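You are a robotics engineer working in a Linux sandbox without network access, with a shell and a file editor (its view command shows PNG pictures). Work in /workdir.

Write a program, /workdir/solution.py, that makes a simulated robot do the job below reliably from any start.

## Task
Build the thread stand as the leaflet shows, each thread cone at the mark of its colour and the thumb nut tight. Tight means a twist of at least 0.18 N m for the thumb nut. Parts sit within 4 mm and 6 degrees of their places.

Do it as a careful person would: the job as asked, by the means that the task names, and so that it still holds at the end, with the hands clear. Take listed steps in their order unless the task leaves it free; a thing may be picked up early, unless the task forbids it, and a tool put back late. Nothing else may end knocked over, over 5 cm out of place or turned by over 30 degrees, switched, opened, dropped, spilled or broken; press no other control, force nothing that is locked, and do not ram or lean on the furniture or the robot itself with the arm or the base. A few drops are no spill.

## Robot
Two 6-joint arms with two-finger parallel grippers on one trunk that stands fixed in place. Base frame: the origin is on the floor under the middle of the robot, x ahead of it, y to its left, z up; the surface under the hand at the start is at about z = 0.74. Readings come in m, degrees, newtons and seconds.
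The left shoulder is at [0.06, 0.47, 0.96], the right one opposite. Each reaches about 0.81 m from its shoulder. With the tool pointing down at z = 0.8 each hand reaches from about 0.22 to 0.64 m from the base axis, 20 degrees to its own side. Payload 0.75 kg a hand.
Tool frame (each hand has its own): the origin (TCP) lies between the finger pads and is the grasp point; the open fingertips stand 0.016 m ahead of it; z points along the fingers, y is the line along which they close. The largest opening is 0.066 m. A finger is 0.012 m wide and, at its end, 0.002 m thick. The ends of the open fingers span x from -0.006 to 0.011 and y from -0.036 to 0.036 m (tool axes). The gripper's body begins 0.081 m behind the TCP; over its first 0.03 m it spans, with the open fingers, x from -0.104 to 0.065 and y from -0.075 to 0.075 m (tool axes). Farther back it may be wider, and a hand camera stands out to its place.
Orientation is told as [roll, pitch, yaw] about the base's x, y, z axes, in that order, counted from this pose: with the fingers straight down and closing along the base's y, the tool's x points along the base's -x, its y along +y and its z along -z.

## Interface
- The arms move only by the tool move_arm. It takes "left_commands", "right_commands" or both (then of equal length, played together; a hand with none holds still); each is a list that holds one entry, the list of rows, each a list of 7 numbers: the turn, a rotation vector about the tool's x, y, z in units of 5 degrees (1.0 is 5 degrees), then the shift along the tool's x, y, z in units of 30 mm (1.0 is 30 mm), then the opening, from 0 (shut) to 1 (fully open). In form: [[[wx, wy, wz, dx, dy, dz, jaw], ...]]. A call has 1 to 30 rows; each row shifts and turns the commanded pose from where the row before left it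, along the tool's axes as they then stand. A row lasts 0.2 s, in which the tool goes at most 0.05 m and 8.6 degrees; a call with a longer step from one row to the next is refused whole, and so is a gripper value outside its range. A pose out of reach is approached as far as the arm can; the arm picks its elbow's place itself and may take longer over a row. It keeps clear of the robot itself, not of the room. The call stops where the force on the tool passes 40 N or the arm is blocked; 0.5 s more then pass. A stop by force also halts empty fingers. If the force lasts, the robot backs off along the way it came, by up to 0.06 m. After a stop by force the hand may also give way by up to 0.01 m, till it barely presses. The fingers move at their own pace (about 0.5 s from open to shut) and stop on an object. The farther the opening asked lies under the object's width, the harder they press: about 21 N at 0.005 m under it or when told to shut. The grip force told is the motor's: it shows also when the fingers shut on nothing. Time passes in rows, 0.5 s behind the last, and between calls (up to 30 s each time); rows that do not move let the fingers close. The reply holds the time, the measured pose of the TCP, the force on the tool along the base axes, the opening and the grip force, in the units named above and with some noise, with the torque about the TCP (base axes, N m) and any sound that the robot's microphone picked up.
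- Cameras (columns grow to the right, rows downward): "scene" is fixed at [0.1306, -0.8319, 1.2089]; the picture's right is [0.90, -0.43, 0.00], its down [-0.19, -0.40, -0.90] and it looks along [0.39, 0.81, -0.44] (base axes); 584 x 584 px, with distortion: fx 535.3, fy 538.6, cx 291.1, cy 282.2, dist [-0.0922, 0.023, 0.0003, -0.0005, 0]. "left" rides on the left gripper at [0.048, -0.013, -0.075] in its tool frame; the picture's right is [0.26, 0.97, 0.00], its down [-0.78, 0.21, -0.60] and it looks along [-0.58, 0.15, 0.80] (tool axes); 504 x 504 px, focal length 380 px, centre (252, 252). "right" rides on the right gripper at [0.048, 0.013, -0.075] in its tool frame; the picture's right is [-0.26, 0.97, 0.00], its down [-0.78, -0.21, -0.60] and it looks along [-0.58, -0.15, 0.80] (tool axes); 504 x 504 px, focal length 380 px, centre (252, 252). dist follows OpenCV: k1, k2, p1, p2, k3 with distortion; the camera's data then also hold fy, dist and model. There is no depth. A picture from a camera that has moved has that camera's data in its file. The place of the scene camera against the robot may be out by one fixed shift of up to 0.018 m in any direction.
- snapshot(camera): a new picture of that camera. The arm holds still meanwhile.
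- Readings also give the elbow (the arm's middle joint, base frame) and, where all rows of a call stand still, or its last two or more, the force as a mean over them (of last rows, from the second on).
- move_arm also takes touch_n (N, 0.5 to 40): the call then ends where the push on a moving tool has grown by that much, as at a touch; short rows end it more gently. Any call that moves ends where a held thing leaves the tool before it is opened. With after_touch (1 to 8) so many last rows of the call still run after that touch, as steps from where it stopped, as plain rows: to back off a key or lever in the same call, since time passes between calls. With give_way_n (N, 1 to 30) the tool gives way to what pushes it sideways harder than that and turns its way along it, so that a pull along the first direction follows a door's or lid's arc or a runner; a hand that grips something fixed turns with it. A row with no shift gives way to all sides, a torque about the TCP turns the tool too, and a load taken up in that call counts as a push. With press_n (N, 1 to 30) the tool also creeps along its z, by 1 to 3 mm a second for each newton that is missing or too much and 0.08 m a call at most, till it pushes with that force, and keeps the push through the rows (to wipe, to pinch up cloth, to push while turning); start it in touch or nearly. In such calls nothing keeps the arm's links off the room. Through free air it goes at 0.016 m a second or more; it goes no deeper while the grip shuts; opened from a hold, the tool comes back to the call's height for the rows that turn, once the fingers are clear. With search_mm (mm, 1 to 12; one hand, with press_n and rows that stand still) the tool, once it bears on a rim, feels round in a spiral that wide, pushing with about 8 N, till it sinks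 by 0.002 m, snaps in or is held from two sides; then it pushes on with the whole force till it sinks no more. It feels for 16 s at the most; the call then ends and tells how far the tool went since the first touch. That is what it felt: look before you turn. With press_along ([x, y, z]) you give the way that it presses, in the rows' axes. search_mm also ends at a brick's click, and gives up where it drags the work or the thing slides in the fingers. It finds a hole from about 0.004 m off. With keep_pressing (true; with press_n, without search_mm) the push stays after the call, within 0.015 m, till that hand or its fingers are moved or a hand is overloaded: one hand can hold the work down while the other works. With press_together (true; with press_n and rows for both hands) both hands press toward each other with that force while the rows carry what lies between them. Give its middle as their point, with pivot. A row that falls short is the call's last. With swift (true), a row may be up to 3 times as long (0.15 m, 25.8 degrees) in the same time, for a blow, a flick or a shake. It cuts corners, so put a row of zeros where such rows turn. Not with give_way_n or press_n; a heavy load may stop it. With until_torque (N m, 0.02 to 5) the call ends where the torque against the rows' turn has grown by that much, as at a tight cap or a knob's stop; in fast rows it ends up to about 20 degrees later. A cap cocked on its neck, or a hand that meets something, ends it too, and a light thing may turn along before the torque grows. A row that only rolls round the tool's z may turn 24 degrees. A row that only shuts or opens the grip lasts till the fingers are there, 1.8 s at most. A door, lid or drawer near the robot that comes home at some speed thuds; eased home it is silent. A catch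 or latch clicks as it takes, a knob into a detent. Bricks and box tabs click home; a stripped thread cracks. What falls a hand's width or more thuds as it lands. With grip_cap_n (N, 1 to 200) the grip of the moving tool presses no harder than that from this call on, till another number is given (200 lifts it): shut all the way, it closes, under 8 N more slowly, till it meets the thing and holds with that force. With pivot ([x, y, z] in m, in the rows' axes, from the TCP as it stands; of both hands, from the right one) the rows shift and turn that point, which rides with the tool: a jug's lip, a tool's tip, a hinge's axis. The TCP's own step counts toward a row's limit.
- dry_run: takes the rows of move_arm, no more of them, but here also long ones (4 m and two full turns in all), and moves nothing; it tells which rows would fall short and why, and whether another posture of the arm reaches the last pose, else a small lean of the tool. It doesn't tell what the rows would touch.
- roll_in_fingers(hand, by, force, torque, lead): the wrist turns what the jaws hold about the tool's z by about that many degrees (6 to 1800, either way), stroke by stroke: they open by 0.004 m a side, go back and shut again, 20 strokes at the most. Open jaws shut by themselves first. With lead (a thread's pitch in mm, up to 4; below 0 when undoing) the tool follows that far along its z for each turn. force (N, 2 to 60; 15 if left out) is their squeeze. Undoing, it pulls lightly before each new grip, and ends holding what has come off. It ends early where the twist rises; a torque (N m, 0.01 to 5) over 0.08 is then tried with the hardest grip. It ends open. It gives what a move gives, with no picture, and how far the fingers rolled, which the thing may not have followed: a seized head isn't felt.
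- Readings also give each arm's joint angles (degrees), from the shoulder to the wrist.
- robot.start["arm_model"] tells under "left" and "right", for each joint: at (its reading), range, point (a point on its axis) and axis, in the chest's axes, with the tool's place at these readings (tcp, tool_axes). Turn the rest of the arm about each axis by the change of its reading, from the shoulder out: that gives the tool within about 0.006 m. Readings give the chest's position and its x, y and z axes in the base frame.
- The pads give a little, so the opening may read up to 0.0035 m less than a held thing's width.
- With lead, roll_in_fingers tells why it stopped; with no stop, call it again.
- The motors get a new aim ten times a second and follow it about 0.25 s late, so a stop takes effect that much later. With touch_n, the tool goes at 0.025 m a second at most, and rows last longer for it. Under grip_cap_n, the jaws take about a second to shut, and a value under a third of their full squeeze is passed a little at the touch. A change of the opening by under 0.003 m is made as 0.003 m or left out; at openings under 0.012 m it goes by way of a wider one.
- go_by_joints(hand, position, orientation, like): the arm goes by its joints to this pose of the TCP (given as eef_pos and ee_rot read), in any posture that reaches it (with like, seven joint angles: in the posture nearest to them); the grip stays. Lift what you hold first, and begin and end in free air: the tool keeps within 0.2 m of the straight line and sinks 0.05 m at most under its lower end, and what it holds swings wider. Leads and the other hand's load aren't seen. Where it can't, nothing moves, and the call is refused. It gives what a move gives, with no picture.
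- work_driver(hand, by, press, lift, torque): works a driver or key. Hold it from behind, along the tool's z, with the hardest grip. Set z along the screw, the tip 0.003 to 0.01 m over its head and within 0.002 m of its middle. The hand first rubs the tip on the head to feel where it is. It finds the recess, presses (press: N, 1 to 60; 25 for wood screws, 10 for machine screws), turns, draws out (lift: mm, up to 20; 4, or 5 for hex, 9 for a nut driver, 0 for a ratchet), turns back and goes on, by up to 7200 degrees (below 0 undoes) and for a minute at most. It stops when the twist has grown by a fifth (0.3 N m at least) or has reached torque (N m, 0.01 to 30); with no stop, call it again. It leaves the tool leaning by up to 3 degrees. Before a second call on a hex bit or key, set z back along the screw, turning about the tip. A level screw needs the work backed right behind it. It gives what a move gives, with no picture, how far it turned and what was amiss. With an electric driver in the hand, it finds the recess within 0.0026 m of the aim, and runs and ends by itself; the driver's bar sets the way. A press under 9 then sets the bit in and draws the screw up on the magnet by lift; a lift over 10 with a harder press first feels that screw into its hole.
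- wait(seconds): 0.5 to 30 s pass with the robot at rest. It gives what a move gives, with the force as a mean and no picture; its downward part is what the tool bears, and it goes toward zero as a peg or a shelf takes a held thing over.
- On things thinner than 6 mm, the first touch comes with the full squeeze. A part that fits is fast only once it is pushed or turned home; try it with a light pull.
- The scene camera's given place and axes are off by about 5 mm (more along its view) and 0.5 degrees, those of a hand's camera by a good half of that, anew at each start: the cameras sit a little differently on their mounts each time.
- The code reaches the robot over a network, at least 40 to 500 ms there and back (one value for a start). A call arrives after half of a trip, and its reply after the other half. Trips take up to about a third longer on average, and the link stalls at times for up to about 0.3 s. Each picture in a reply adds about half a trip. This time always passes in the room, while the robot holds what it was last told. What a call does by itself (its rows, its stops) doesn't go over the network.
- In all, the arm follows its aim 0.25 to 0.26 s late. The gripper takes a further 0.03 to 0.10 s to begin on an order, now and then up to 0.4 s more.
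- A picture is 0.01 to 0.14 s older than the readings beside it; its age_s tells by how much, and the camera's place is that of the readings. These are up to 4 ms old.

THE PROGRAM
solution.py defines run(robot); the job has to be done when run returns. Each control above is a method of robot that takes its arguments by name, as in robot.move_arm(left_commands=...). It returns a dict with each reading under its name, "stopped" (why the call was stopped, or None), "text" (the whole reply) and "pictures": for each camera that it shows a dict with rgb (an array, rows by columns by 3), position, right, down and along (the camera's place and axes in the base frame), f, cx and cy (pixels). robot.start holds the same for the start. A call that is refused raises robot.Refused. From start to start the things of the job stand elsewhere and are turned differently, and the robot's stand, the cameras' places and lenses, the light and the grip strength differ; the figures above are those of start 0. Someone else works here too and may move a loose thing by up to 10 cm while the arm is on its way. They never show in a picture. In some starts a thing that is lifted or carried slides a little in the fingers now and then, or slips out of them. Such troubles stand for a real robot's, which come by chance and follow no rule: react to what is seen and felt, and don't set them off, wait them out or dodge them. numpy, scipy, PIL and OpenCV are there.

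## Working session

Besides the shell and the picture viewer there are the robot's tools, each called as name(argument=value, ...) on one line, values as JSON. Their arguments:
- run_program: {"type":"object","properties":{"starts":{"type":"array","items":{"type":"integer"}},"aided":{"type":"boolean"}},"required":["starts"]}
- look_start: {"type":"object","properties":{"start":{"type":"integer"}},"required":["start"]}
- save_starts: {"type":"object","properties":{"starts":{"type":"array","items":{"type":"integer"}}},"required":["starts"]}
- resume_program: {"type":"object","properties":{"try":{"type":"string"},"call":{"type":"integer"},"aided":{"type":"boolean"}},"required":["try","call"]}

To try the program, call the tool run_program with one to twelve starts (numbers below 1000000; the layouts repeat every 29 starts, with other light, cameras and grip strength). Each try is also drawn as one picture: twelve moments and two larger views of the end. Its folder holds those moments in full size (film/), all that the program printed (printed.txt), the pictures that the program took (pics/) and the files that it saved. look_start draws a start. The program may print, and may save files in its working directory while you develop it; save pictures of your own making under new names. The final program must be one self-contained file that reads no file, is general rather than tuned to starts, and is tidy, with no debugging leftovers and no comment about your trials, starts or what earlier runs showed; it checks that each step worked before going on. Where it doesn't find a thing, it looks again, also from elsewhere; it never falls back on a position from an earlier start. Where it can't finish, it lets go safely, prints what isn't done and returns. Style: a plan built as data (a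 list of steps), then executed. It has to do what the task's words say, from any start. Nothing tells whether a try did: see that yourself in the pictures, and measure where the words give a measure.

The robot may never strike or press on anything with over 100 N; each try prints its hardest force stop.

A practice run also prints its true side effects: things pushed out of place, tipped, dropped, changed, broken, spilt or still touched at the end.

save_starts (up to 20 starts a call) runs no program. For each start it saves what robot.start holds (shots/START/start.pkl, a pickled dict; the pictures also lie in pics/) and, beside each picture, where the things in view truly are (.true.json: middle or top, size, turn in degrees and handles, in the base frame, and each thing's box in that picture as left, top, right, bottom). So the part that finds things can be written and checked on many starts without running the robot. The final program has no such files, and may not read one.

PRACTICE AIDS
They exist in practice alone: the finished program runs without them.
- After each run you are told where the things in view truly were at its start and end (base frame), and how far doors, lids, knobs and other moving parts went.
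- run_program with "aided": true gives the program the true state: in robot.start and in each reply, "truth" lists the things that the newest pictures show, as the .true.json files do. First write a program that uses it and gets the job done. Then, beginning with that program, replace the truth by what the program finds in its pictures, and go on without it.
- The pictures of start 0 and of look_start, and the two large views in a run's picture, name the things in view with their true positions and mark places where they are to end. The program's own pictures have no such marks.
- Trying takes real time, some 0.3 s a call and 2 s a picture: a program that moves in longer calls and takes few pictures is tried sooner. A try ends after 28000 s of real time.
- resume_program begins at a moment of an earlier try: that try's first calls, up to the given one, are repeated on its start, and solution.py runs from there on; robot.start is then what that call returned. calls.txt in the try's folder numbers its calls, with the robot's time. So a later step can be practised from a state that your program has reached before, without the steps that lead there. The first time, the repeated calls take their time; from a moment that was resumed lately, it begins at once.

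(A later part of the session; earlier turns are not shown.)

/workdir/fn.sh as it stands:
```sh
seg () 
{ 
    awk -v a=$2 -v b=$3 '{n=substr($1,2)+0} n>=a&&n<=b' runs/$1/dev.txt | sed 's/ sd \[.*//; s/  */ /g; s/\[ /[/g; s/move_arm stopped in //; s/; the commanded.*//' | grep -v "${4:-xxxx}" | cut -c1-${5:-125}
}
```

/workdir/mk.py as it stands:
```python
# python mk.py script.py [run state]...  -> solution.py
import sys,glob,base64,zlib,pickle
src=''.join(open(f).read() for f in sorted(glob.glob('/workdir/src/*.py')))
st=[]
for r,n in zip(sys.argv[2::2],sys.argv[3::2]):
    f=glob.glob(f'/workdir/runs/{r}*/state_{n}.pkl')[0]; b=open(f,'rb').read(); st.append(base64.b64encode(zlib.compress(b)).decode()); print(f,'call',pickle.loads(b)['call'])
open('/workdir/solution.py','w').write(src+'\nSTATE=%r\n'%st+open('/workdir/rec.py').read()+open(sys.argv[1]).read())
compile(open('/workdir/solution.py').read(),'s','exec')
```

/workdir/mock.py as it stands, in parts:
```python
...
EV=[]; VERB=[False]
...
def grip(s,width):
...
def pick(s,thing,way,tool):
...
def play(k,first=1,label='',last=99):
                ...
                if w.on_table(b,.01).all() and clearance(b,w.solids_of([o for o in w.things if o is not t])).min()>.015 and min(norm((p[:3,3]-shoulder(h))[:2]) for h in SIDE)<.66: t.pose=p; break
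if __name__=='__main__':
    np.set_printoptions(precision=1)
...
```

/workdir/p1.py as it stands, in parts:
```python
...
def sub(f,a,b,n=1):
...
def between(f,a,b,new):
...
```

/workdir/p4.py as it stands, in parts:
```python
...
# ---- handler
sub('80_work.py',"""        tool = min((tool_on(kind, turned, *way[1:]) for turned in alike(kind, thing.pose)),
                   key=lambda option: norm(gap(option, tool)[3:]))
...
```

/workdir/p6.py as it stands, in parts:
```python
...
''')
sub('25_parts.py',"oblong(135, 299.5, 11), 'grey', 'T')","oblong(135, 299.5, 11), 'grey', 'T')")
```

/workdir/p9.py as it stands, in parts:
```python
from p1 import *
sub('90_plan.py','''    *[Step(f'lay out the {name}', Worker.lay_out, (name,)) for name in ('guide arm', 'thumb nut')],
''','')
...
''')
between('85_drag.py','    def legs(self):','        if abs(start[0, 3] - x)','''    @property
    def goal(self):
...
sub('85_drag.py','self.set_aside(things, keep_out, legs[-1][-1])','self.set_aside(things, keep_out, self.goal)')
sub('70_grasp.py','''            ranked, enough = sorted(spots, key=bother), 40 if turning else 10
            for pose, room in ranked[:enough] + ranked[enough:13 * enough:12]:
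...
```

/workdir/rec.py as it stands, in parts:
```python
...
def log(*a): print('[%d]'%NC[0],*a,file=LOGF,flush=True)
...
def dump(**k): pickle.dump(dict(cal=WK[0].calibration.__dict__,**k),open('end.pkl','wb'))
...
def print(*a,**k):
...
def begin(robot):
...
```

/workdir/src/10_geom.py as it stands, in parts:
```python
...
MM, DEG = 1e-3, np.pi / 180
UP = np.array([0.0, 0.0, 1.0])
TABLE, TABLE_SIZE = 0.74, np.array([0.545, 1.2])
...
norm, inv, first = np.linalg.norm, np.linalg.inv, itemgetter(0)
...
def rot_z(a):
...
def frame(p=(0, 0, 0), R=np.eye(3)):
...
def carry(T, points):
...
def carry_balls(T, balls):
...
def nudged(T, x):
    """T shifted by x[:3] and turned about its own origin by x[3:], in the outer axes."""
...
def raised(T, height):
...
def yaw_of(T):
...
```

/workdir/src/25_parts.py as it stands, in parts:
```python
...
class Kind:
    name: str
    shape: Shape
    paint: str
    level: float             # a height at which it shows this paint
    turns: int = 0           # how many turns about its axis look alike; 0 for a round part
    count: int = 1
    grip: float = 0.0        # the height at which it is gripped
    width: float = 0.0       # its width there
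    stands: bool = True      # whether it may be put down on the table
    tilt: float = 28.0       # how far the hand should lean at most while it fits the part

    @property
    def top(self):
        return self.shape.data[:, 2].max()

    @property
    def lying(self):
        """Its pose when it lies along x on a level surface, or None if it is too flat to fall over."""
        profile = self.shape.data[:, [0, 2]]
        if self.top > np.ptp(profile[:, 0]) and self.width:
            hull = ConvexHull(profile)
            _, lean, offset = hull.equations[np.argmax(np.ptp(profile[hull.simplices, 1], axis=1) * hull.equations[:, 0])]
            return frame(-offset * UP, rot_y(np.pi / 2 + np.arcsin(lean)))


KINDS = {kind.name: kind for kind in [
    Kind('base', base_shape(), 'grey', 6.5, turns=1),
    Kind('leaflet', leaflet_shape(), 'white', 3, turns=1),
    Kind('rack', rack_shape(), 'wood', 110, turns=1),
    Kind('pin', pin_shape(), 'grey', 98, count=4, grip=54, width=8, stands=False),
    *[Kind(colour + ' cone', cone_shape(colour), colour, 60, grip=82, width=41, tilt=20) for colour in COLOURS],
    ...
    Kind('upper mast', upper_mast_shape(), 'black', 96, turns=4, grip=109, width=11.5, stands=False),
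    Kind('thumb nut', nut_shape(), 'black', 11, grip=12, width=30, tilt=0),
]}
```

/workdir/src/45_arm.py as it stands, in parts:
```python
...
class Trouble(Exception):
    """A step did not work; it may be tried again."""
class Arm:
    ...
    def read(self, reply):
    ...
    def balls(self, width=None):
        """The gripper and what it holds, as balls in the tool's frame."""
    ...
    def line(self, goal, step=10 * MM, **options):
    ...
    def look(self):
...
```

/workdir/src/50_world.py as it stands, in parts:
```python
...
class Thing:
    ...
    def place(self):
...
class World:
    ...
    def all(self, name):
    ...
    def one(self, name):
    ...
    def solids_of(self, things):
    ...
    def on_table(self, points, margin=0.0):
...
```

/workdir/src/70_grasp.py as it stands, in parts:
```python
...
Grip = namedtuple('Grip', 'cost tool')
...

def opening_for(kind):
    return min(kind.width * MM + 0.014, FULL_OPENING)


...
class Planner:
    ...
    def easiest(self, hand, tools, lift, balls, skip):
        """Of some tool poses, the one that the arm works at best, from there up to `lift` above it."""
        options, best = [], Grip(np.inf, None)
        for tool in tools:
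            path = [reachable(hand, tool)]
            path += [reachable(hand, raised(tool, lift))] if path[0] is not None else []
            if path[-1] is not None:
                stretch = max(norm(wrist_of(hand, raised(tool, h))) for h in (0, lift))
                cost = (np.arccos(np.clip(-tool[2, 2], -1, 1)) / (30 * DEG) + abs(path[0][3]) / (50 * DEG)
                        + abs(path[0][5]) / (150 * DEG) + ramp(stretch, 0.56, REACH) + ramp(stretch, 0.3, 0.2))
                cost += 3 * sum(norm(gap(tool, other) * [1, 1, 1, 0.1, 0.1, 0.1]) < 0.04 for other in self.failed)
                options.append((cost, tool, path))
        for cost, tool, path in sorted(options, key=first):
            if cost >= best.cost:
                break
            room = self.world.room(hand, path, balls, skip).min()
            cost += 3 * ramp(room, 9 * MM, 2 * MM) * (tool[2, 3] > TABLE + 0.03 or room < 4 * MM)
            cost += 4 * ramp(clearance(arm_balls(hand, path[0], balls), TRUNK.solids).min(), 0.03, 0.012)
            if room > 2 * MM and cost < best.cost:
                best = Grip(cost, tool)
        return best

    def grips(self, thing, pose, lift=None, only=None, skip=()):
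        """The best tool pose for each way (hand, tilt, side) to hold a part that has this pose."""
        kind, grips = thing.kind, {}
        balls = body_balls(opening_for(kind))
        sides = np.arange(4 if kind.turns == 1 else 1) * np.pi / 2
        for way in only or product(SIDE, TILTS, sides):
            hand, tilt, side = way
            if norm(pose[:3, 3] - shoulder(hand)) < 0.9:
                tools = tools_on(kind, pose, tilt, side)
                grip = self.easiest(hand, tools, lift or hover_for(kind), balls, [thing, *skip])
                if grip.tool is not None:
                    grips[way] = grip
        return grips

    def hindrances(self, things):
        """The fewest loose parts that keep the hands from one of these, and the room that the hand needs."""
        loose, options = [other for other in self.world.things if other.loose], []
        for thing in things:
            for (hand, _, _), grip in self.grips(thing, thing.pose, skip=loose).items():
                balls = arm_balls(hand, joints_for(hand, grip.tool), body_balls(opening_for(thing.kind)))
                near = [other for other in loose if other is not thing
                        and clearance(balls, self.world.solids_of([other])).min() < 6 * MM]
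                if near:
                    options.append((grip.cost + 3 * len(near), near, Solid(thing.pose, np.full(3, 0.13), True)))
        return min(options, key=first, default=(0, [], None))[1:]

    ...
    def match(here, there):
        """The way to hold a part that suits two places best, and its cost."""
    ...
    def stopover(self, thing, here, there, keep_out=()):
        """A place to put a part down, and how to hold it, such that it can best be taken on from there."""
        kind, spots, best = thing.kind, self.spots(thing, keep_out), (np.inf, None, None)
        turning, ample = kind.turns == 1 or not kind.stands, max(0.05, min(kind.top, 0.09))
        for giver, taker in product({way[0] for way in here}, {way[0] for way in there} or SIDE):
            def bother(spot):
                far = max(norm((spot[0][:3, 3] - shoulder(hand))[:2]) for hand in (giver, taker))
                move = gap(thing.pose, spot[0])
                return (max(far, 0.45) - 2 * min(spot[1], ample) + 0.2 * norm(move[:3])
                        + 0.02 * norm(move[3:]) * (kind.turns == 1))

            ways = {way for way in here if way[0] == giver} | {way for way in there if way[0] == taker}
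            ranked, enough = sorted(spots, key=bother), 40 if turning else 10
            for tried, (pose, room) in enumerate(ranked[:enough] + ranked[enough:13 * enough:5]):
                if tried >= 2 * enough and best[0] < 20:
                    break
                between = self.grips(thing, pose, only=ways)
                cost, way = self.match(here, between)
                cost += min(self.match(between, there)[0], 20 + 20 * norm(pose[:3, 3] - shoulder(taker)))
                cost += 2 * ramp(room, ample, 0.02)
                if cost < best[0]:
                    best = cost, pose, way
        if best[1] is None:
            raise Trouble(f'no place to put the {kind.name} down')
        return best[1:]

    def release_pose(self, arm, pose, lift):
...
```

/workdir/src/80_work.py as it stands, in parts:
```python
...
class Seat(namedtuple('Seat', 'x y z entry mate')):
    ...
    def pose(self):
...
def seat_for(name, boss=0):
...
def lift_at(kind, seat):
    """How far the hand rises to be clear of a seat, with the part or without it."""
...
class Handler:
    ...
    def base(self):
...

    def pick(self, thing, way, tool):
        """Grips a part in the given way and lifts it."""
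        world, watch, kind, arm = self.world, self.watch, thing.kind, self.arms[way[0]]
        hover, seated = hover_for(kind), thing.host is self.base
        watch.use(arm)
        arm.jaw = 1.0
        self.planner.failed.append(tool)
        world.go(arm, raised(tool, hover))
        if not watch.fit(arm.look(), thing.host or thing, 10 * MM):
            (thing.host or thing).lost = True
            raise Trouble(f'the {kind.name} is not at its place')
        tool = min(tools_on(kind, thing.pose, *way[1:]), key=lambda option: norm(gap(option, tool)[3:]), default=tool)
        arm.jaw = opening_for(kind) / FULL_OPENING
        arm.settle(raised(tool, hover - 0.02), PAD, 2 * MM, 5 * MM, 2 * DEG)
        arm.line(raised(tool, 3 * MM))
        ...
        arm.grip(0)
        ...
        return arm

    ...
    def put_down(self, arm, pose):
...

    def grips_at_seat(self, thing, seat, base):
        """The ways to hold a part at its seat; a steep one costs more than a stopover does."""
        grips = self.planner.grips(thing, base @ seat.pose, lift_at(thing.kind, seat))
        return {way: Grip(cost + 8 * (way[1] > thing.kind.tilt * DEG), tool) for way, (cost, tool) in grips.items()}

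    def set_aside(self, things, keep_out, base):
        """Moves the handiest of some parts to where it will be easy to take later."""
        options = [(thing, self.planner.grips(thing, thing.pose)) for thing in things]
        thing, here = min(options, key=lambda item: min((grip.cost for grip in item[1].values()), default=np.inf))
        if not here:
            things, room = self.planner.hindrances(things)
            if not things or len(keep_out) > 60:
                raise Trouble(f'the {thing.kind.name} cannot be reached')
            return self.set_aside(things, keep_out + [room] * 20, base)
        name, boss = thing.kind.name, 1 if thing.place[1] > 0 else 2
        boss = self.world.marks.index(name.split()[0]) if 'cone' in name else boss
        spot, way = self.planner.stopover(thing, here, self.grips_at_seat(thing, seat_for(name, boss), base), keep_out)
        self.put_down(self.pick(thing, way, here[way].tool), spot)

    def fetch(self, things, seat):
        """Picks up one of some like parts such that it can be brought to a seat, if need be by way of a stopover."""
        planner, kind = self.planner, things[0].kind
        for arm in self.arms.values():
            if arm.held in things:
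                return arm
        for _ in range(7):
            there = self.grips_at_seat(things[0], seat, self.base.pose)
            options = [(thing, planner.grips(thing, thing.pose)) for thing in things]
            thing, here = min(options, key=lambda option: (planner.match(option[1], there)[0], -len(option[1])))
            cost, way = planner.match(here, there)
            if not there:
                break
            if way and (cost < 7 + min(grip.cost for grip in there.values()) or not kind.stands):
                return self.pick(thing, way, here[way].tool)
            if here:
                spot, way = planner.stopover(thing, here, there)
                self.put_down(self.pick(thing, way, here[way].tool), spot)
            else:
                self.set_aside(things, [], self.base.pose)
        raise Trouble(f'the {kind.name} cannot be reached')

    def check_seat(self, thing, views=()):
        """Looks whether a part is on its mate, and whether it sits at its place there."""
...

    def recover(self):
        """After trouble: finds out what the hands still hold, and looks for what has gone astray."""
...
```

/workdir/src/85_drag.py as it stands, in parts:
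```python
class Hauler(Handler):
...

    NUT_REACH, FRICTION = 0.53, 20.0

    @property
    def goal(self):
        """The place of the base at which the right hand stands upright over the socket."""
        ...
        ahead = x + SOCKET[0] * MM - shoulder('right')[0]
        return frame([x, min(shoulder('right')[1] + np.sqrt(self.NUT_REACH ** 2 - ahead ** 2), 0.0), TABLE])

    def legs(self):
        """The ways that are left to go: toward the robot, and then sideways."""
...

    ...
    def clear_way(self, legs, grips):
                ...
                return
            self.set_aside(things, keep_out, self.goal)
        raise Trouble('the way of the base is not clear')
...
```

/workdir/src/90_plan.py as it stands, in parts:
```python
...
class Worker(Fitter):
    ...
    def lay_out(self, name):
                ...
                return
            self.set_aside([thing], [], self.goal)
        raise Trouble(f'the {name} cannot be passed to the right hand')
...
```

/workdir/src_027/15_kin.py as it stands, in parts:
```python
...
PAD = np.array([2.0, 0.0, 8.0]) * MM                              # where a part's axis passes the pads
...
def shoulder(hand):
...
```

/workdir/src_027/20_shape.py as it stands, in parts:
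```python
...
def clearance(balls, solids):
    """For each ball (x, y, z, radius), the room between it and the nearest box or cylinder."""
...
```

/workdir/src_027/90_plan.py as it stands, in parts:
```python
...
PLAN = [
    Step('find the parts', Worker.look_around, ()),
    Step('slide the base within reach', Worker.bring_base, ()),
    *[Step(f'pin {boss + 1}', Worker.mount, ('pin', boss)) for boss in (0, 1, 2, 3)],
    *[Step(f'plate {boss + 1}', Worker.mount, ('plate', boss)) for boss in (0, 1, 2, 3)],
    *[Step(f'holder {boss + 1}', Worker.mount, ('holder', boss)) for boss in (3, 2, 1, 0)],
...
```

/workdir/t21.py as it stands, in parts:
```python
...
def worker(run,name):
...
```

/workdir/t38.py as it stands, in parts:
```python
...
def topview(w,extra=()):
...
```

```bash
cd /workdir && cat > p10.py <<'E'
from p1 import *
between('80_work.py','    def grips_at_seat','    def check_seat','''    def grips_at_seat(self, thing, seat, base):
        """The ways to hold a part at its seat; there a steep one costs more than a stopover does."""
        grips = self.planner.grips(thing, base @ seat.pose, lift_at(thing.kind, seat))
        return {way: Grip(cost + 5 * (way[1] > thing.kind.tilt * DEG), tool) for way, (cost, tool) in grips.items()}

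    def make_room(self, things, here, keep_out=(), depth=0):
        """If neighbours leave only awkward grips on some parts, moves one of them. Tells whether it did."""
        if least_cost(here) > 4 and depth < 3:
            cost, near, room = self.planner.hindrances(things)
            if cost < least_cost(here) - 1:
                self.set_aside(near, [*keep_out, room], depth + 1)
                return True
        if not here:
            raise Trouble(f'the {things[0].kind.name} cannot be reached')
        return False

    def set_aside(self, things, keep_out=(), depth=0):
        """Moves the handiest of some parts to where it will be easy to take later, or makes room for that."""
        options = [(thing, self.planner.grips(thing, thing.pose)) for thing in things]
        thing, here = min(options, key=lambda option: least_cost(option[1]))
        if not self.make_room(things, here, keep_out, depth):
            name, boss = thing.kind.name, 1 if thing.place[1] > 0 else 2
            boss = self.world.marks.index(name.split()[0]) if 'cone' in name else boss
            there = self.grips_at_seat(thing, seat_for(name, boss), self.goal)
            _, spot, way = self.planner.stopover(thing, here, there, keep_out)
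            self.put_down(self.pick(thing, way, here[way].tool), spot)

    def fetch(self, things, seat):
        """Picks up one of some like parts such that it can be brought to a seat, if need be by way of stopovers."""
        planner, kind = self.planner, things[0].kind
        for arm in self.arms.values():
            if arm.held in things:
                return arm
        for _ in range(7):
            there = self.grips_at_seat(things[0], seat, self.base.pose)
            if not there:
                break
            options = [(thing, planner.grips(thing, thing.pose)) for thing in things]
            thing, here = min(options, key=lambda option: (planner.match(option[1], there)[0], least_cost(option[1])))
            cost, way = planner.match(here, there)
            if way and (way[1] <= kind.tilt * DEG or not kind.stands):
                return self.pick(thing, way, here[way].tool)
            if not self.make_room(things, here):
                detour, spot, first_way = planner.stopover(thing, here, there)
                if way and cost < detour:
                    return self.pick(thing, way, here[way].tool)
                self.put_down(self.pick(thing, first_way, here[first_way].tool), spot)
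        raise Trouble(f'the {kind.name} cannot be brought to its place')

''')
s=open('src/85_drag.py').read(); i=s.index('    @property\n    def goal'); j=s.index('    def legs'); goal=s[i:j]
open('src/85_drag.py','w').write(s[:i]+s[j:])
sub('85_drag.py','NUT_REACH, FRICTION = 0.53, 20.0','FRICTION = 20.0')
sub('80_work.py','    def pick(self',goal.replace('self.NUT_REACH','0.53')+'    def pick(self')
sub('85_drag.py','self.set_aside(things, keep_out, self.goal)','self.set_aside(things, keep_out)')
sub('90_plan.py','self.set_aside([thing], [], self.goal)','self.set_aside([thing])')
sub('70_grasp.py','grips[way] = grip\n','grips[way] = Grip(grip.cost + 0.5 * max(0, tilt / DEG - kind.tilt), grip.tool)\n')
sub('70_grasp.py','def opening_for','''def least_cost(grips):
    return min((grip.cost for grip in grips.values()), default=np.inf)


def opening_for''')
sub('70_grasp.py','''"""The fewest loose parts that keep the hands from one of these, and the room that the hand needs."""''','''"""The cost of the best grip on one of some parts if its neighbours go, those, and the room to keep."""''')
sub('70_grasp.py','default=(0, [], None))[1:]','default=(np.inf, [], None))')
sub('70_grasp.py','''"""A place to put a part down, and how to hold it, such that it can best be taken on from there."""''','''"""The least cost of taking a part by way of a place on the table, that place, and the first way to hold it."""''')
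sub('70_grasp.py','''                cost += min(self.match(between, there)[0], 20 + 20 * norm(pose[:3, 3] - shoulder(taker)))
''','''                onward = 100 + 60 * norm(pose[:3, 3] - shoulder(taker)) - 60 * (pose[2, 2] > 0.9)
                cost += min(self.match(between, there)[0], onward)
''')
sub('70_grasp.py','best[0] < 20:','best[0] < 12:')
sub('70_grasp.py','        return best[1:]\n','        return best\n')
sub('25_parts.py','grip=12, width=30, tilt=0)','grip=12, width=30, tilt=10)')
sub('25_parts.py','# how far the hand should lean at most while it fits the part','# how far the hand may lean on it before it tends to slip')
E
python p10.py; (timeout 570 python mock.py -v 029_start23 > a.txt 2>&1 & timeout 570 python mock.py -v 029_start15 > b.txt 2>&1; wait); cat a.txt | tr -s ' ' | tr '\n' ';'; echo; cat b.txt | tr -s ' ' | tr '\n' ';'
```

```text
 pick guide arm l 0 [369. 163.]; put [410. 54.]; pick plate r 0 [ 447. -239.]; put [ 590. -456.]; pick plate r 0 [ 399. -134.]; put [ 380. -486.]; pick red cone l 0 [547. 240.]; put [410. 474.]; pick guide arm r 35 [410. 54.]; put [ 710. -396.]; pick pin r 10 [ 598. -228.]; pick pin r 20 [ 602. -193.]; pick pin r 20 [ 606. -159.]; pick pin r 0 [ 594. -263.]; pick plate r 10 [ 590. -456.]; pick plate r 0 [ 380. -486.]; pick plate r 0 [ 469. -430.]; pick plate r 0 [ 483. -342.]; pick holder l 0 [566. 445.]; put [350. 114.]; pick holder r 28 [350. 114.]; pick holder l 28 [332. 362.]; pick holder l 10 [440. 347.]; pick orange cone l 10 [638. 312.]; put [410. 264.]; pick holder l 35 [728. 316.]; put [500. 534.]; pick holder l 0 [500. 534.]; pick green cone l 28 [656. 480.]; put [500. -36.]; pick green cone r 20 [500. -36.]; pick red cone l 0 [410. 474.]; put [380. 114.]; pick red cone r 28 [380. 114.]; put [ 530. -486.];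 pick red cone r 0 [ 530. -486.]; pick orange cone l 20 [410. 264.]; pick blue cone l 10 [537. 340.]; pick lower mast r 0 [ 584. -347.]; pick upper mast r 10 [ 589. -303.]; pick guide arm r 28 [ 710. -396.]; pick thumb nut r 10 [ 390. -357.];029_start23 OK 67s picks 31 steep [] [];
 pick red cone l 0 [388. 240.]; put [624. 504.]; pick plate r 0 [ 360. -237.]; put [ 504. -456.]; pick guide arm r 20 [368. 61.]; put [ 654. -486.]; pick pin r 10 [ 557. -205.]; pick pin r 0 [ 558. -240.]; pick pin r 10 [ 556. -170.]; pick pin r 10 [ 559. -275.]; pick plate r 10 [ 400. -376.]; pick plate r 0 [ 504. -456.]; pick plate r 0 [ 473. -190.]; pick plate r 0 [ 318. -388.]; pick holder l 28 [588. 393.]; pick holder l 10 [507. 276.]; pick holder l 0 [332. 314.]; pick blue cone l 0 [374. 381.]; put [474. 204.]; pick holder l 0 [402. 452.]; pick green cone l 20 [471. 492.]; put [474. -6.]; pick green cone r 20 [474. -6.]; pick red cone l 20 [624. 504.]; pick orange cone l 20 [639. 257.]; pick blue cone l 0 [474. 204.]; pick lower mast r 0 [ 561. -360.]; pick upper mast r 0 [ 560. -315.]; pick guide arm r 10 [ 654. -486.]; pick thumb nut r 10 [ 493. -362.];029_start15 OK 43s picks 25 steep [] [];
```

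```bash
cd /workdir && . fn.sh; seg 029_start24 503 520; seg 027_start4 492 508; seg 027_start5 478 497; grep -h "pick .*cone" runs/029_start22/dev.txt; grep "state s1[04]" runs/029_start22/dev.txt;  tail -1 runs/029_start22/dev.txt; tail -1 runs/029_start24/dev.txt; tail -1 runs/029_start18/dev.txt;  tail -1 runs/029_start19/dev.txt
```

```text
[503] line short [-0.3 1.1 2.6 -0.3 -0.3 0.3] F [0. 0.2 -6.1]
[505] fit base v95 True sup 0.74 n 732 [0.3 -0.3 -0.4 0.1 -0.2 0. ]
[505] alone holder v95 True sup 0.84 n 58 [-0.1 -0.8 -0.6 -0.3 -0.2 -0. ]
[505] state s14 t=1252 real=1232 cpu=123 mb=412
[505] STEP 14 cone 4
[505] pick green cone left tilt 28 side 0 [623.9 424.6 740.1] q [-5.6 34.9 88.6 6. 28.8 -10.8]
[507] fit green cone v96 True sup 0.86 n 107 [-0.2 0.2 0.7 0. -0.1 -1.1]
[508] settle 1 calls miss 1.3 [-1. 0.9 -4.3 -0. -0.1 0.1]
[509] line short [-0.5 0.9 -2. 0. 0.3 0.3] F [2. -0.9 2.9]
[510] settle 1 calls miss 0.1 [-0. 0.1 1. 0. -0.1 0. ]
[512] line short [2.3 -0. 8.3 -0.2 -0.9 0. ] F [0.7 -0.3 -6.9]
[512] width 40.9 in hand [39.9 0. 79.6]
[512] put down at [448. -40. 740.]
[514] STOPPED row 4 (left hand): the held thing left the tool
[514] SOUND heard: thud
[514] trouble in follow : the left arm was stopped: stopped in row 4 (left hand): the held thing left the tool
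[514] trouble in put_down : the left arm was stopped: stopped in row 4 (left hand): the held thing left the tool
[514] PRINT cone 4: the left arm was stopped: stopped in row 4 (left hand): the held thing left the tool
[517] line short [0. 2. -3.9 0.9 -0. -0.3] F [-2.9 3.3 -4.4]
[518] search green cone [445.7 -41.6 866.7]
[492] line short [0.1 0.3 3.1 -0.1 -0.1 0.1] F [1. -0.6 -5. ]
[494] fit base v84 True sup 0.84 n 850 [0. 0. 0.3 -0. 0.1 0.1]
[494] alone holder v84 True sup 0.81 n 57 [0.8 -0.6 0.2 -0. -0.1 -0. ]
[494] state s14 t=1150 real=1261 cpu=113 mb=419
[494] STEP 14 cone 4
[494] pick green cone left tilt 35 side 0 [667.5 431. 740. ] q [-4.6 39.7 82.4 6.9 23.2 -10.3]
[496] fit green cone v85 True sup 0.85 n 106 [0.4 0.2 0.7 0. -0.1 0.1]
[497] settle 1 calls miss 2.0 [2. 0.5 -3.6 -0.3 0.3 -0.2]
[498] line short [2. 2.6 2.4 -0.1 -0.5 0.5] F [-3.3 0.3 3.2]
[502] settle 4 calls miss 0.3 [0.1 0.3 0. -0. 0.1 -0. ]
[504] line short [1. 0.4 9.2 0.3 -0.8 -0.1] F [1.8 -1. -6.7]
[504] width 40.5 in hand [49.1 -0.1 75.1]
[507] held v86 True sup 0.71 n 96 [2.4 0.7 -1.2 -0.4 1.5 0.6]
[507] fit base v86 False sup 0.00 n 0 [0. 0. 0.6 0. 0. 0. ]
[478] line short [-0.2 -0.6 2.4 -0.3 -0.1 -0. ] F [0.5 -1. -5.2]
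[480] fit base v82 True sup 0.85 n 749 [0.1 0.1 0.1 -0. 0.1 0.1]
[480] alone holder v82 True sup 0.79 n 60 [0.4 0.5 -0.2 -0.4 -0.6 -0. ]
[480] state s14 t=1110 real=1128 cpu=98 mb=426
[480] STEP 14 cone 4
[480] pick green cone left tilt 42 side 0 [489. 414.7 739.8] q [4.4 48. 69.5 -25.7 96.4 145. ]
[483] fit green cone v83 True sup 0.82 n 92 [0.8 0.5 0.3 0. -0. 1.6]
[484] settle 1 calls miss 1.2 [1.1 -0.5 -2. 0.3 0.1 0.1]
[485] line short [-0.4 -0.5 -0.7 0.2 -0.1 -0.2] F [-0.3 -0.2 2.7]
[486] settle 1 calls miss 0.3 [0.1 -0.3 -0.5 0.2 0. -0.3]
[488] line short [0.8 -0.4 5.7 -0.2 -0.4 0.1] F [1.4 0.9 -6.1]
[488] width 41.3 in hand [57.2 -0.2 69.2]
[491] held v84 True sup 0.71 n 70 [1.3 -0.3 -1.1 0.1 1. -0.1]
[491] fit base v84 False sup 0.00 n 0 [0. 0. 0.1 -0.3 -0.4 0. ]
[510] pick green cone left tilt 10 side 0 [530.  393.5 739.9] q [-8.8 28.3 96.  -1.5 45.8  7.3]
[526] pick green cone right tilt 20 side 0 [425.8  24.4 740.5] q [52.8 47.9 61.2  2.6 50.9 -7.1]
[553] pick red cone left tilt 10 side 0 [496.4 259.7 740. ] q [-25.4  29.6  93.7  -1.2  46.8   5.6]
[585] pick orange cone left tilt 20 side 0 [681.6 317.  740.1] q [-11.9  55.4  46.8  -7.   58.9  20.4]
[612] pick blue cone left tilt 0 side 0 [448.2 348.6 739.8] q [-17.4  22.9 104.8   0.1  52.4  -1.9]
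[393] state s10 t=969 real=973 cpu=111 mb=411
[510] state s14 t=1207 real=1211 cpu=127 mb=411
[850] ALL DONE grip 25.1
[816] ALL DONE grip 30.0
[855] ALL DONE grip 30.0
[897] ALL DONE grip 33.0
```

```bash
cd /workdir && cat > e20.py <<'E'
def rel(k,arm,name):
    v=arm.look(); o=k.robot.wait(seconds=0.5); arm.read(o)
    t=[t for t in o['truth'] if name.split()[0] in t['name'] and 'cone' in t['name']]
    return (carry(inv(arm.pose),t[0]['centre'])/MM,t[0]['tilt'],round(arm.width/MM,1)) if t else None
def run(robot):
    k,done=begin(robot); w=k.world
    try:
        thing=w.one('blue cone'); arm=k.arms['left']; spot=frame([.50,.42,TABLE])
        for tilt,pad in [(0,(2,8)),(20,(2,8)),(28,(2,8)),(28,(3.3,14)),(35,(2,8)),(35,(3.3,14)),(35,(2,0)),(42,(3.3,14))]:
            PAD[:]=np.array([pad[0],0,pad[1]])*MM
            way=('left',tilt*DEG,0.0); g=k.planner.grips(thing,thing.pose,only=[way])
            if not g: log('RES no grip',tilt); continue
            try:
                k.pick(thing,way,g[way].tool); a=rel(k,arm,'blue'); T=arm.pose
                arm.line(raised(T,.05))
                for _ in range(2):
                    for dy in (-.05,.05): arm.line(nudged(raised(T,.05),np.r_[-.03,dy,0,0,0,0]),30*MM)
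                b=rel(k,arm,'blue'); k.robot.wait(seconds=20); c=rel(k,arm,'blue')
                log('RES',tilt,pad,a,b,c,arm.reply['left_grasp_force']); k.put_down(arm,spot)
            except Trouble as e:
                log('RES',tilt,pad,e); k.recover()
    except Exception: log(traceback.format_exc())
    dump()
E
python mk.py e20.py 029_start22 s14
```

```text
/workdir/runs/029_start22/state_s14.pkl call 510
```

resume_program(try="029_start22", call=510, aided=true)

```text
start 22: the program ran to its end; ended at 1713 s after 222 calls; force stops 0; side effects: none; picture: runs/030_start22/film.png
truly, at the start (base frame, m): thread stand base middle [0.427, 0.058, 0.768], turned -94.0 degrees; spool pin middle [0.503, -0.167, 0.796], turned -94.0 degrees; spool plate middle [0.269, -0.175, 0.744], turned -100.0 degrees; cone holder middle [0.424, 0.453, 0.759], turned 126.0 degrees; blue thread cone middle [0.442, 0.351, 0.795], turned 101.0 degrees; spool pin middle [0.5, -0.202, 0.796], turned -94.0 degrees; spool plate middle [0.28, -0.399, 0.744], turned -12.0 degrees; cone holder middle [0.589, 0.509, 0.759], turned 128.0 degrees; orange thread cone middle [0.675, 0.32, 0.795], turned 56.0 degrees; spool pin middle [0.498, -0.236, 0.796], turned -94.0 degrees; spool plate middle [0.389, -0.151, 0.744], turned 156.0 degrees; cone holder middle [0.423, 0.275, 0.759], turned -29.0 degrees; red thread cone middle [0.491, 0.263, 0.795], turned -100.0 degrees; spool pin middle [0.495, -0.271, 0.796], turned -94.0 degrees; spool plate middle [0.361, -0.288, 0.744], turned 137.0 degrees; cone holder middle [0.611, 0.398, 0.759], turned 24.0 degrees
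truly, at the end (base frame, m): thread stand base middle [0.287, -0.025, 0.768], turned -85.0 degrees; spool pin middle [0.265, 0.085, 0.802], turned -121.0 degrees; spool plate middle [0.278, -0.062, 0.776], turned 151.0 degrees; cone holder middle [0.277, -0.062, 0.8], turned 57.0 degrees; blue thread cone middle [0.494, 0.42, 0.795], turned 62.0 degrees; spool pin middle [0.272, 0.011, 0.802], turned -96.0 degrees; spool plate middle [0.284, -0.137, 0.776], turned 35.0 degrees; cone holder middle [0.285, -0.136, 0.8], turned 122.0 degrees; orange thread cone middle [0.675, 0.32, 0.795], turned 56.0 degrees; spool pin middle [0.278, -0.062, 0.802], turned -119.0 degrees; spool plate middle [0.271, 0.011, 0.776], turned 115.0 degrees; cone holder middle [0.265, 0.086, 0.8], turned -144.0 degrees; red thread cone middle [0.491, 0.263, 0.795], turned -100.0 degrees; spool pin middle [0.284, -0.136, 0.802], turned 47.0 degrees; spool plate middle [0.266, 0.085, 0.776], turned 125.0 degrees; cone holder middle [0.271, 0.012, 0.8], turned -91.0 degrees
```

```bash
cd /workdir && grep -E "RES|Error|STOPPED" runs/030_start22/dev.txt | sed 's/array//g' | tr -s ' '
```

```text
[529] RES 0 (2, 8) (([ 7.8, 0.8, 35.8]), 0, 40.3) (([ 8.1, 0.4, 35.4]), 0, 40.3) (([ 7.6, 0.8, 35.1]), 0, 40.3) 25.1
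[557] RES 20 (2, 8) (([17.3, -0.8, 32.5]), 0, 40.3) (([17.7, -0.9, 32.1]), 0, 40.3) (([17.5, -0.5, 31.7]), 0, 40.3) 25.6
[584] RES 28 (2, 8) (([19.7, -0.7, 28.4]), 0, 40.9) (([20.5, -1.1, 29.4]), 0, 40.7) (([20.4, -1.1, 28.7]), 0, 40.7) 24.8
[615] RES 28 (3.3, 14) (([21.3, -1.1, 34.5]), 1, 39.6) (([21.5, -0.6, 35.2]), 1, 39.6) (([22. , -0.6, 34.6]), 1, 39.6) 24.8
[642] RES 35 (2, 8) (([22.4, -2.9, 25.9]), 0, 39.8) (([23.3, -1.9, 26.5]), 0, 39.6) (([23. , -2.1, 26.5]), 0, 39.6) 24.8
[669] RES 35 (3.3, 14) (([24.1, -2.3, 32.2]), 0, 38.7) (([24.1, -2.2, 32.3]), 0, 38.7) (([24.1, -2.4, 32.6]), 0, 38.7) 24.6
[696] RES 35 (2, 0) (([22.5, -2.7, 18.5]), 0, 40.5) (([23.2, -2.4, 18.3]), 0, 40.5) (([23.1, -2.3, 18.2]), 0, 40.5) 24.8
[724] RES 42 (3.3, 14) (([27.1, -2.1, 29.3]), 0, 38.5) (([27.1, -2.1, 29.6]), 0, 38.5) (([27. , -3. , 29.2]), 0, 38.5) 25.3
```

```bash
cd /workdir && . fn.sh; seg 027_start4 507 540 xxxx 150 | head -24; echo; seg 027_start5 491 530 xxxx 150| head -30; sed -n '/^51[2-5]/p' runs/029_start24/calls.txt | cut -c1-200
```

```text
[507] held v86 True sup 0.71 n 96 [2.4 0.7 -1.2 -0.4 1.5 0.6]
[507] fit base v86 False sup 0.00 n 0 [0. 0. 0.6 0. 0. 0. ]
[514] settle 7 calls miss 3.8 [-1.3 3.3 -3.6 0.1 0.2 0.1]
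[515] line short [-1.2 2.5 -5.6 0.7 0.5 0.1] F [5.2 -13.4 -1.1]
[516] wiggle 68.4 -> 55.4
[517] line short [-0.2 2.5 -5.2 0.8 0.3 0.2] F [2.5 -5.2 0.7]
[518] wiggle 55.4 -> 45.1
[519] line short [-1.1 3.2 -10.2 1. 0.4 0.1] F [0.9 -3.2 1.8]
[520] wiggle 47.9 -> 40.0
[521] line short [-1.7 2.7 -13.7 1.1 0.4 0.1] F [0.9 -1.2 2.9]
[522] wiggle 38.9 -> 31.4
[523] wiggle 31.4 -> 19.8
[524] line short [-0.3 1.2 -10. 0.8 0.2 0. ] F [0.2 -1. 2.8]
[525] wiggle 22.6 -> 12.0
[526] line short [-0.7 1.9 -11.7 0.8 0.5 0.2] F [-0.8 2.8 2.9]
[527] wiggle 11.7 -> 3.1
[528] wiggle 3.1 -> 3.3
[529] line short [-0.2 3.4 -2.8 0.2 0.2 0.4] F [0.7 -2.4 -5.7]
[530] held v87 False sup 0.46 n 60 [6.5 0.5 -2.4 -0.2 5.1 0.1]
[530] fit base v87 False sup 0.00 n 0 [0. 0. 0.6 0. 0. 0. ]
[537] settle 7 calls miss 3.4 [0.9 2.3 -3.5 0.5 -0.3 0.1]
[538] line short [-0.4 2.9 -8.6 1. 0.4 0.1] F [-0.3 0.7 1.7]
[539] wiggle 71.3 -> 57.4
[540] line short [-1.8 3. -10.4 0.9 0.5 0. ] F [3.4 -7.8 0.1]

[491] held v84 True sup 0.71 n 70 [1.3 -0.3 -1.1 0.1 1. -0.1]
[491] fit base v84 False sup 0.00 n 0 [0. 0. 0.1 -0.3 -0.4 0. ]
[498] settle 7 calls miss 1.5 [0.8 -0.9 0.9 -0.2 -0. 0.1]
[499] line short [-0. 0. -7.2 0.6 -0. -0.3] F [0.9 -2.8 1.6]
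[500] wiggle 69.9 -> 57.2
[501] line short [-0.2 0. -7.6 0.5 -0.1 -0.2] F [1.4 -2.8 2.5]
[502] wiggle 57.8 -> 40.6
[503] line short [-0.9 -0.4 -5.5 0.1 -0.1 -0.5] F [1.3 -4.5 1.9]
[504] wiggle 43.1 -> 30.4
[505] line short [-1.6 -1.2 -6.4 0.2 -0.3 -0.5] F [-1.4 4.9 1.2]
[506] wiggle 31.5 -> 17.1
[507] line short [-0.7 -1. -7.2 0.2 -0.3 -0.3] F [-1.5 3.5 1.3]
[508] wiggle 19.7 -> 6.1
[509] line short [-0.8 0.2 -8.7 0.2 -0. -0.4] F [0.2 0.3 2.9]
[510] wiggle 8.7 -> 3.2
[511] wiggle 3.2 -> 3.7
[512] line short [-1. -1. 0. -0.3 -0.1 -0.7] F [1.8 -2.5 -5.9]
[513] held v85 False sup 0.36 n 43 [4. 0.7 -1.3 -0.1 -0.1 0.4]
[513] fit base v85 False sup 0.00 n 0 [0. 0. 0.1 -0.3 -0.4 0. ]
[519] settle 6 calls miss 0.8 [-0.5 0.3 -0.9 0.2 0.1 -0.2]
[520] line short [-0.6 0.5 -1.3 0.7 0.2 -0.3] F [0.1 -1.4 2.9]
[521] line short [-1.5 0.5 -1.4 0.3 0.4 -0.1] F [-1.2 2.1 2.5]
[522] line short [-1.4 0.2 -1.2 0.3 0.3 -0.2] F [0.2 -2.2 2.2]
[523] line short [-1.6 1.2 -1.2 0.5 0.2 -0.4] F [0.1 -0.5 3.6]
[524] line short [-1.2 0.8 -1.8 0.4 0.2 -0.3] F [0.4 -1. 3.2]
[525] line short [-1.4 1.4 -4.2 0.6 0.3 -0.3] F [-0.7 0.5 3.3]
[526] wiggle 4.2 -> 3.9
[527] wiggle 3.9 -> 4.3
[528] line short [-0.2 0.7 8.4 -0.4 -0.1 0.1] F [0.1 -1.4 -6. ]
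[529] held v86 False sup 0.28 n 25 [6.4 1.4 -4.9 -0.5 4.2 0.7]
512 1269.5 s move_arm
513 1277.6 s move_arm
514 1279.7 s move_arm
515 1281.3 s move_arm
```

```bash
cd /workdir
cat > p11.py <<'E'
from p1 import *
sub('70_grasp.py','0.5 * max(0, tilt / DEG - kind.tilt)','0.4 * max(0, tilt / DEG - 28)')
sub('80_work.py','if way and cost < detour:','if way and cost < detour + 2:')
sub('25_parts.py','# how far the hand may lean on it before it tends to slip','# how far the hand should lean at most while it fits the part')
E
python p11.py
cat > t41.py <<'E'
"""fallen parts in the mock"""
from mock import *
STEP={'pin':'pin 3','holder':'holder 2','red cone':'cone 3','lower mast':'lower mast','upper mast':'upper mast','plate':'plate 3','thumb nut':'thumb nut','guide arm':'guide arm'}
import copy as cp
def fall(k,name,rng):
    w=k.world; t=[t for t in w.all(name) if not t.seat][0]; kind=t.kind; t.host=None; B=k.base.pose
    for _ in range(1000):
        side=-1 if name!='holder' and 'cone' not in name else 1
        p=carry(B,[rng.uniform(-.06,.25),side*rng.uniform(-.1,.35),0]); rest=kind.lying if kind.lying is not None else np.eye(4)
        P=frame(p,rot_z(rng.uniform(0,6.28)))@rest
        for h in (0,.012):
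            b=carry_balls(raised(P,h),kind.shape.balls(0))
            if h and abs(carry(inv(B),carry(P,UP*kind.top/2))[:2]).__gt__([.06,.14]).any(): continue
            if w.on_table(b,.005).all() and clearance(b,w.solids_of([o for o in w.things if o is not t])).min()>.002: t.pose=raised(P,h); return t
if __name__=='__main__':
    np.set_printoptions(precision=1); run=sys.argv[1]; N=int(sys.argv[2]); k=worker(run,'s1'); done=1; W=[s.words for s in PLAN]
    for name in sorted(sys.argv[3:],key=lambda n:W.index(STEP[n])):
        i=W.index(STEP[name]); play(k,done,'prefix',i); done=i
        for seed in range(N):
            k2=cp.deepcopy(k,{id(x):x for x in KINDS.values()}); t=fall(k2,name,np.random.default_rng(seed))
            lab='%s %d at %s yaw %.0f'%(name,seed,(carry(inv(k2.base.pose),carry(t.pose,UP*t.kind.top/2))/MM).round(),yaw_of(t.pose)/DEG)
            import io,contextlib
            with contextlib.redirect_stdout(io.StringIO()) as o: ok=play(k2,i,lab,i+1)
            print(o.getvalue().split(' picks')[0],' '.join(e.split('[')[0].replace('pick '+name,'').strip()+',' for e in EV)[:230],flush=True)
E
(timeout 570 python t41.py 029_start22 8 pin "upper mast" "lower mast" > a.txt 2>&1 & timeout 570 python t41.py 029_start22 6 holder "red cone" > b.txt 2>&1; wait); cat a.txt b.txt | tr -s ' '
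```

```text
prefix OK 22s picks 5 steep [] []
pin 0 at [186. -9. 4.] yaw 15 OK 1s r 10,
pin 1 at [ 130. -288. 4.] yaw 52 OK 1s r 10,
pin 2 at [ 41. -80. 16.] yaw -67 OK 1s r 10,
pin 3 at [ 84. -22. 4.] yaw -96 OK 1s r 10,
pin 4 at [223. -15. 4.] yaw -46 OK 1s r 10,
pin 5 at [ 255. -144. 4.] yaw 84 OK 1s r 10,
pin 6 at [128. -94. 4.] yaw -115 OK 1s r 10,
pin 7 at [ 142. -353. 4.] yaw -81 OK 1s r 10,
prefix OK 19s picks 15 steep [] []
lower mast 0 at [ 3. -301. 10.] yaw -32 FAILED lower mast 80s r 50, put, r 50, put, r 50, put, r 50, put, r 50, put, r 50, put, r 50, put, PRINT lower mast: the lower mast cannot be brought to its place, r 50, put, r 50, put, r 50, put, r 50, put, r 50, put, r 50, put, r 50, put, PRINT lower
lower mast 1 at [174. -9. 10.] yaw 152 FAILED lower mast 0s PRINT lower mast: the lower mast cannot be reached, PRINT lower mast: the lower mast cannot be reached, PRINT lower mast: the lower mast cannot be reached,
lower mast 2 at [ 47. -96. 22.] yaw -67 OK 3s r 35,
lower mast 3 at [ 68. -231. 10.] yaw -95 FAILED lower mast 100s r 50, put, r 50, put, r 50, put, r 50, put, r 50, put, r 50, put, r 50, put, PRINT lower mast: the lower mast cannot be brought to its place, r 50, put, r 50, put, r 50, put, r 50, put, r 50, put, r 50, put, r 50, put, PRINT lower
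lower mast 4 at [ 42. -296. 10.] yaw 172 FAILED lower mast 0s PRINT lower mast: the lower mast cannot be reached, PRINT lower mast: the lower mast cannot be reached, PRINT lower mast: the lower mast cannot be reached,
lower mast 5 at [ 86. -269. 10.] yaw 23 FAILED lower mast 0s PRINT lower mast: the lower mast cannot be reached, PRINT lower mast: the lower mast cannot be reached, PRINT lower mast: the lower mast cannot be reached,
lower mast 6 at [ 11. -394. 10.] yaw -132 FAILED lower mast 0s PRINT lower mast: the lower mast cannot be reached, PRINT lower mast: the lower mast cannot be reached, PRINT lower mast: the lower mast cannot be reached,
lower mast 7 at [ 57. -83. 22.] yaw -46 FAILED lower mast 106s r 50, put, r 42, put, r 42, put, r 42, put, r 42, put, r 42, put, r 42, put, PRINT lower mast: the lower mast cannot be brought to its place, r 42, put, r 42, put, r 42, put, r 42, put, r 42, put, r 42, put, r 42, put, PRINT lower
prefix OK 1s picks 1 steep [] []
upper mast 0 at [ 2. -301. 9.] yaw -32 OK 2s r 50,
upper mast 1 at [ 140. -276. 9.] yaw 52 FAILED upper mast 0s PRINT upper mast: the upper mast cannot be reached, PRINT upper mast: the upper mast cannot be reached, PRINT upper mast: the upper mast cannot be reached,
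upper mast 2 at [ 47. -95. 21.] yaw -67 OK 3s r 35,
upper mast 3 at [ 68. -230. 9.] yaw -95 OK 2s r 50,
upper mast 4 at [ 43. -296. 9.] yaw 172 FAILED upper mast 0s PRINT upper mast: the upper mast cannot be reached, PRINT upper mast: the upper mast cannot be reached, PRINT upper mast: the upper mast cannot be reached,
upper mast 5 at [136. -74. 9.] yaw 177 FAILED upper mast 0s PRINT upper mast: the upper mast cannot be reached, PRINT upper mast: the upper mast cannot be reached, PRINT upper mast: the upper mast cannot be reached,
upper mast 6 at [ 11. -393. 9.] yaw -132 FAILED upper mast 0s PRINT upper mast: the upper mast cannot be reached, PRINT upper mast: the upper mast cannot be reached, PRINT upper mast: the upper mast cannot be reached,
upper mast 7 at [ 144. -369. 9.] yaw -81 OK 10s pick guide arm r 0, put, r 42,
prefix OK 43s picks 13 steep [] []
holder 0 at [156. 26. 13.] yaw 15 OK 2s l 0,
holder 1 at [110. 343. 13.] yaw 52 OK 2s l 0,
holder 2 at [155. 168. 13.] yaw 54 OK 2s l 0,
holder 3 at [103. -50. 13.] yaw 156 OK 2s l 0,
holder 4 at [-48. 187. 13.] yaw 135 OK 2s l 0,
holder 5 at [ 90. 327. 13.] yaw -37 OK 2s l 0,
prefix OK 7s picks 4 steep [] []
red cone 0 at [190. 35. 22.] yaw 15 FAILED cone 3 1s PRINT cone 3: the red cone cannot be reached, PRINT cone 3: the red cone cannot be reached, PRINT cone 3: the red cone cannot be reached,
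red cone 1 at [186. 66. 22.] yaw 152 OK 5s l 60, put, l 10,
red cone 2 at [176. 197. 22.] yaw 54 OK 5s l 60, put, l 10,
red cone 3 at [204. -16. 22.] yaw -127 OK 5s r 60, put, r 0,
red cone 4 at [ 54. 314. 22.] yaw 172 FAILED cone 3 0s PRINT cone 3: the red cone cannot be reached, PRINT cone 3: the red cone cannot be reached, PRINT cone 3: the red cone cannot be reached,
red cone 5 at [135. 258. 22.] yaw -175 OK 4s l 70, put, l 10,
```

```bash
cd /workdir && grep -n "stands" src/*.py | cut -c1-170
```

```text
src/25_parts.py:107:    stands: bool = True      # whether it may be put down on the table
src/25_parts.py:128:    Kind('pin', pin_shape(), 'grey', 98, count=4, grip=54, width=8, stands=False),
src/25_parts.py:133:    Kind('lower mast', lower_mast_shape(), 'black', 128, turns=4, grip=116, width=21, stands=False),
src/25_parts.py:134:    Kind('upper mast', upper_mast_shape(), 'black', 96, turns=4, grip=109, width=11.5, stands=False),
src/50_world.py:31:    """What stands where, and collision-free ways for the arms."""
src/60_find.py:86:    """Poses at which a slender part may lie, on the table or across what stands there."""
src/65_watch.py:76:                while kind.stands and len(world.all(kind.name)) < kind.count and self.enter(views, kind):
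src/65_watch.py:122:        if not kind.stands:
src/65_watch.py:138:        if not kind.stands:
src/65_watch.py:149:                                 and (thing.kind.stands or other.kind.name != 'rack'))
src/65_watch.py:182:            thing.host = self.world.one('rack') if thing.upright and not thing.kind.stands else None
src/70_grasp.py:28:    """How far over its grip the tool stands well clear of a part."""
src/70_grasp.py:109:        rest = np.eye(4) if kind.stands else kind.lying
src/70_grasp.py:112:            for yaw in np.arange(1 if kind.stands and kind.turns != 1 else 8) * np.pi / 4:
src/70_grasp.py:114:                if norm(p - thing.place) > 0.05 and world.on_table(placed, 0.02 if kind.stands else 0.06).all():
src/70_grasp.py:123:        turning, ample = kind.turns == 1 or not kind.stands, max(0.05, min(kind.top, 0.09))
src/80_work.py:43:        """The place of the base at which the right hand stands upright over the socket."""
src/80_work.py:148:            if way and (way[1] <= kind.tilt * DEG or not kind.stands):
src/87_fit.py:78:        for hop in self.HOPS[:4 if arm.held.kind.stands else None]:
src/87_fit.py:94:        if kind.stands:
```

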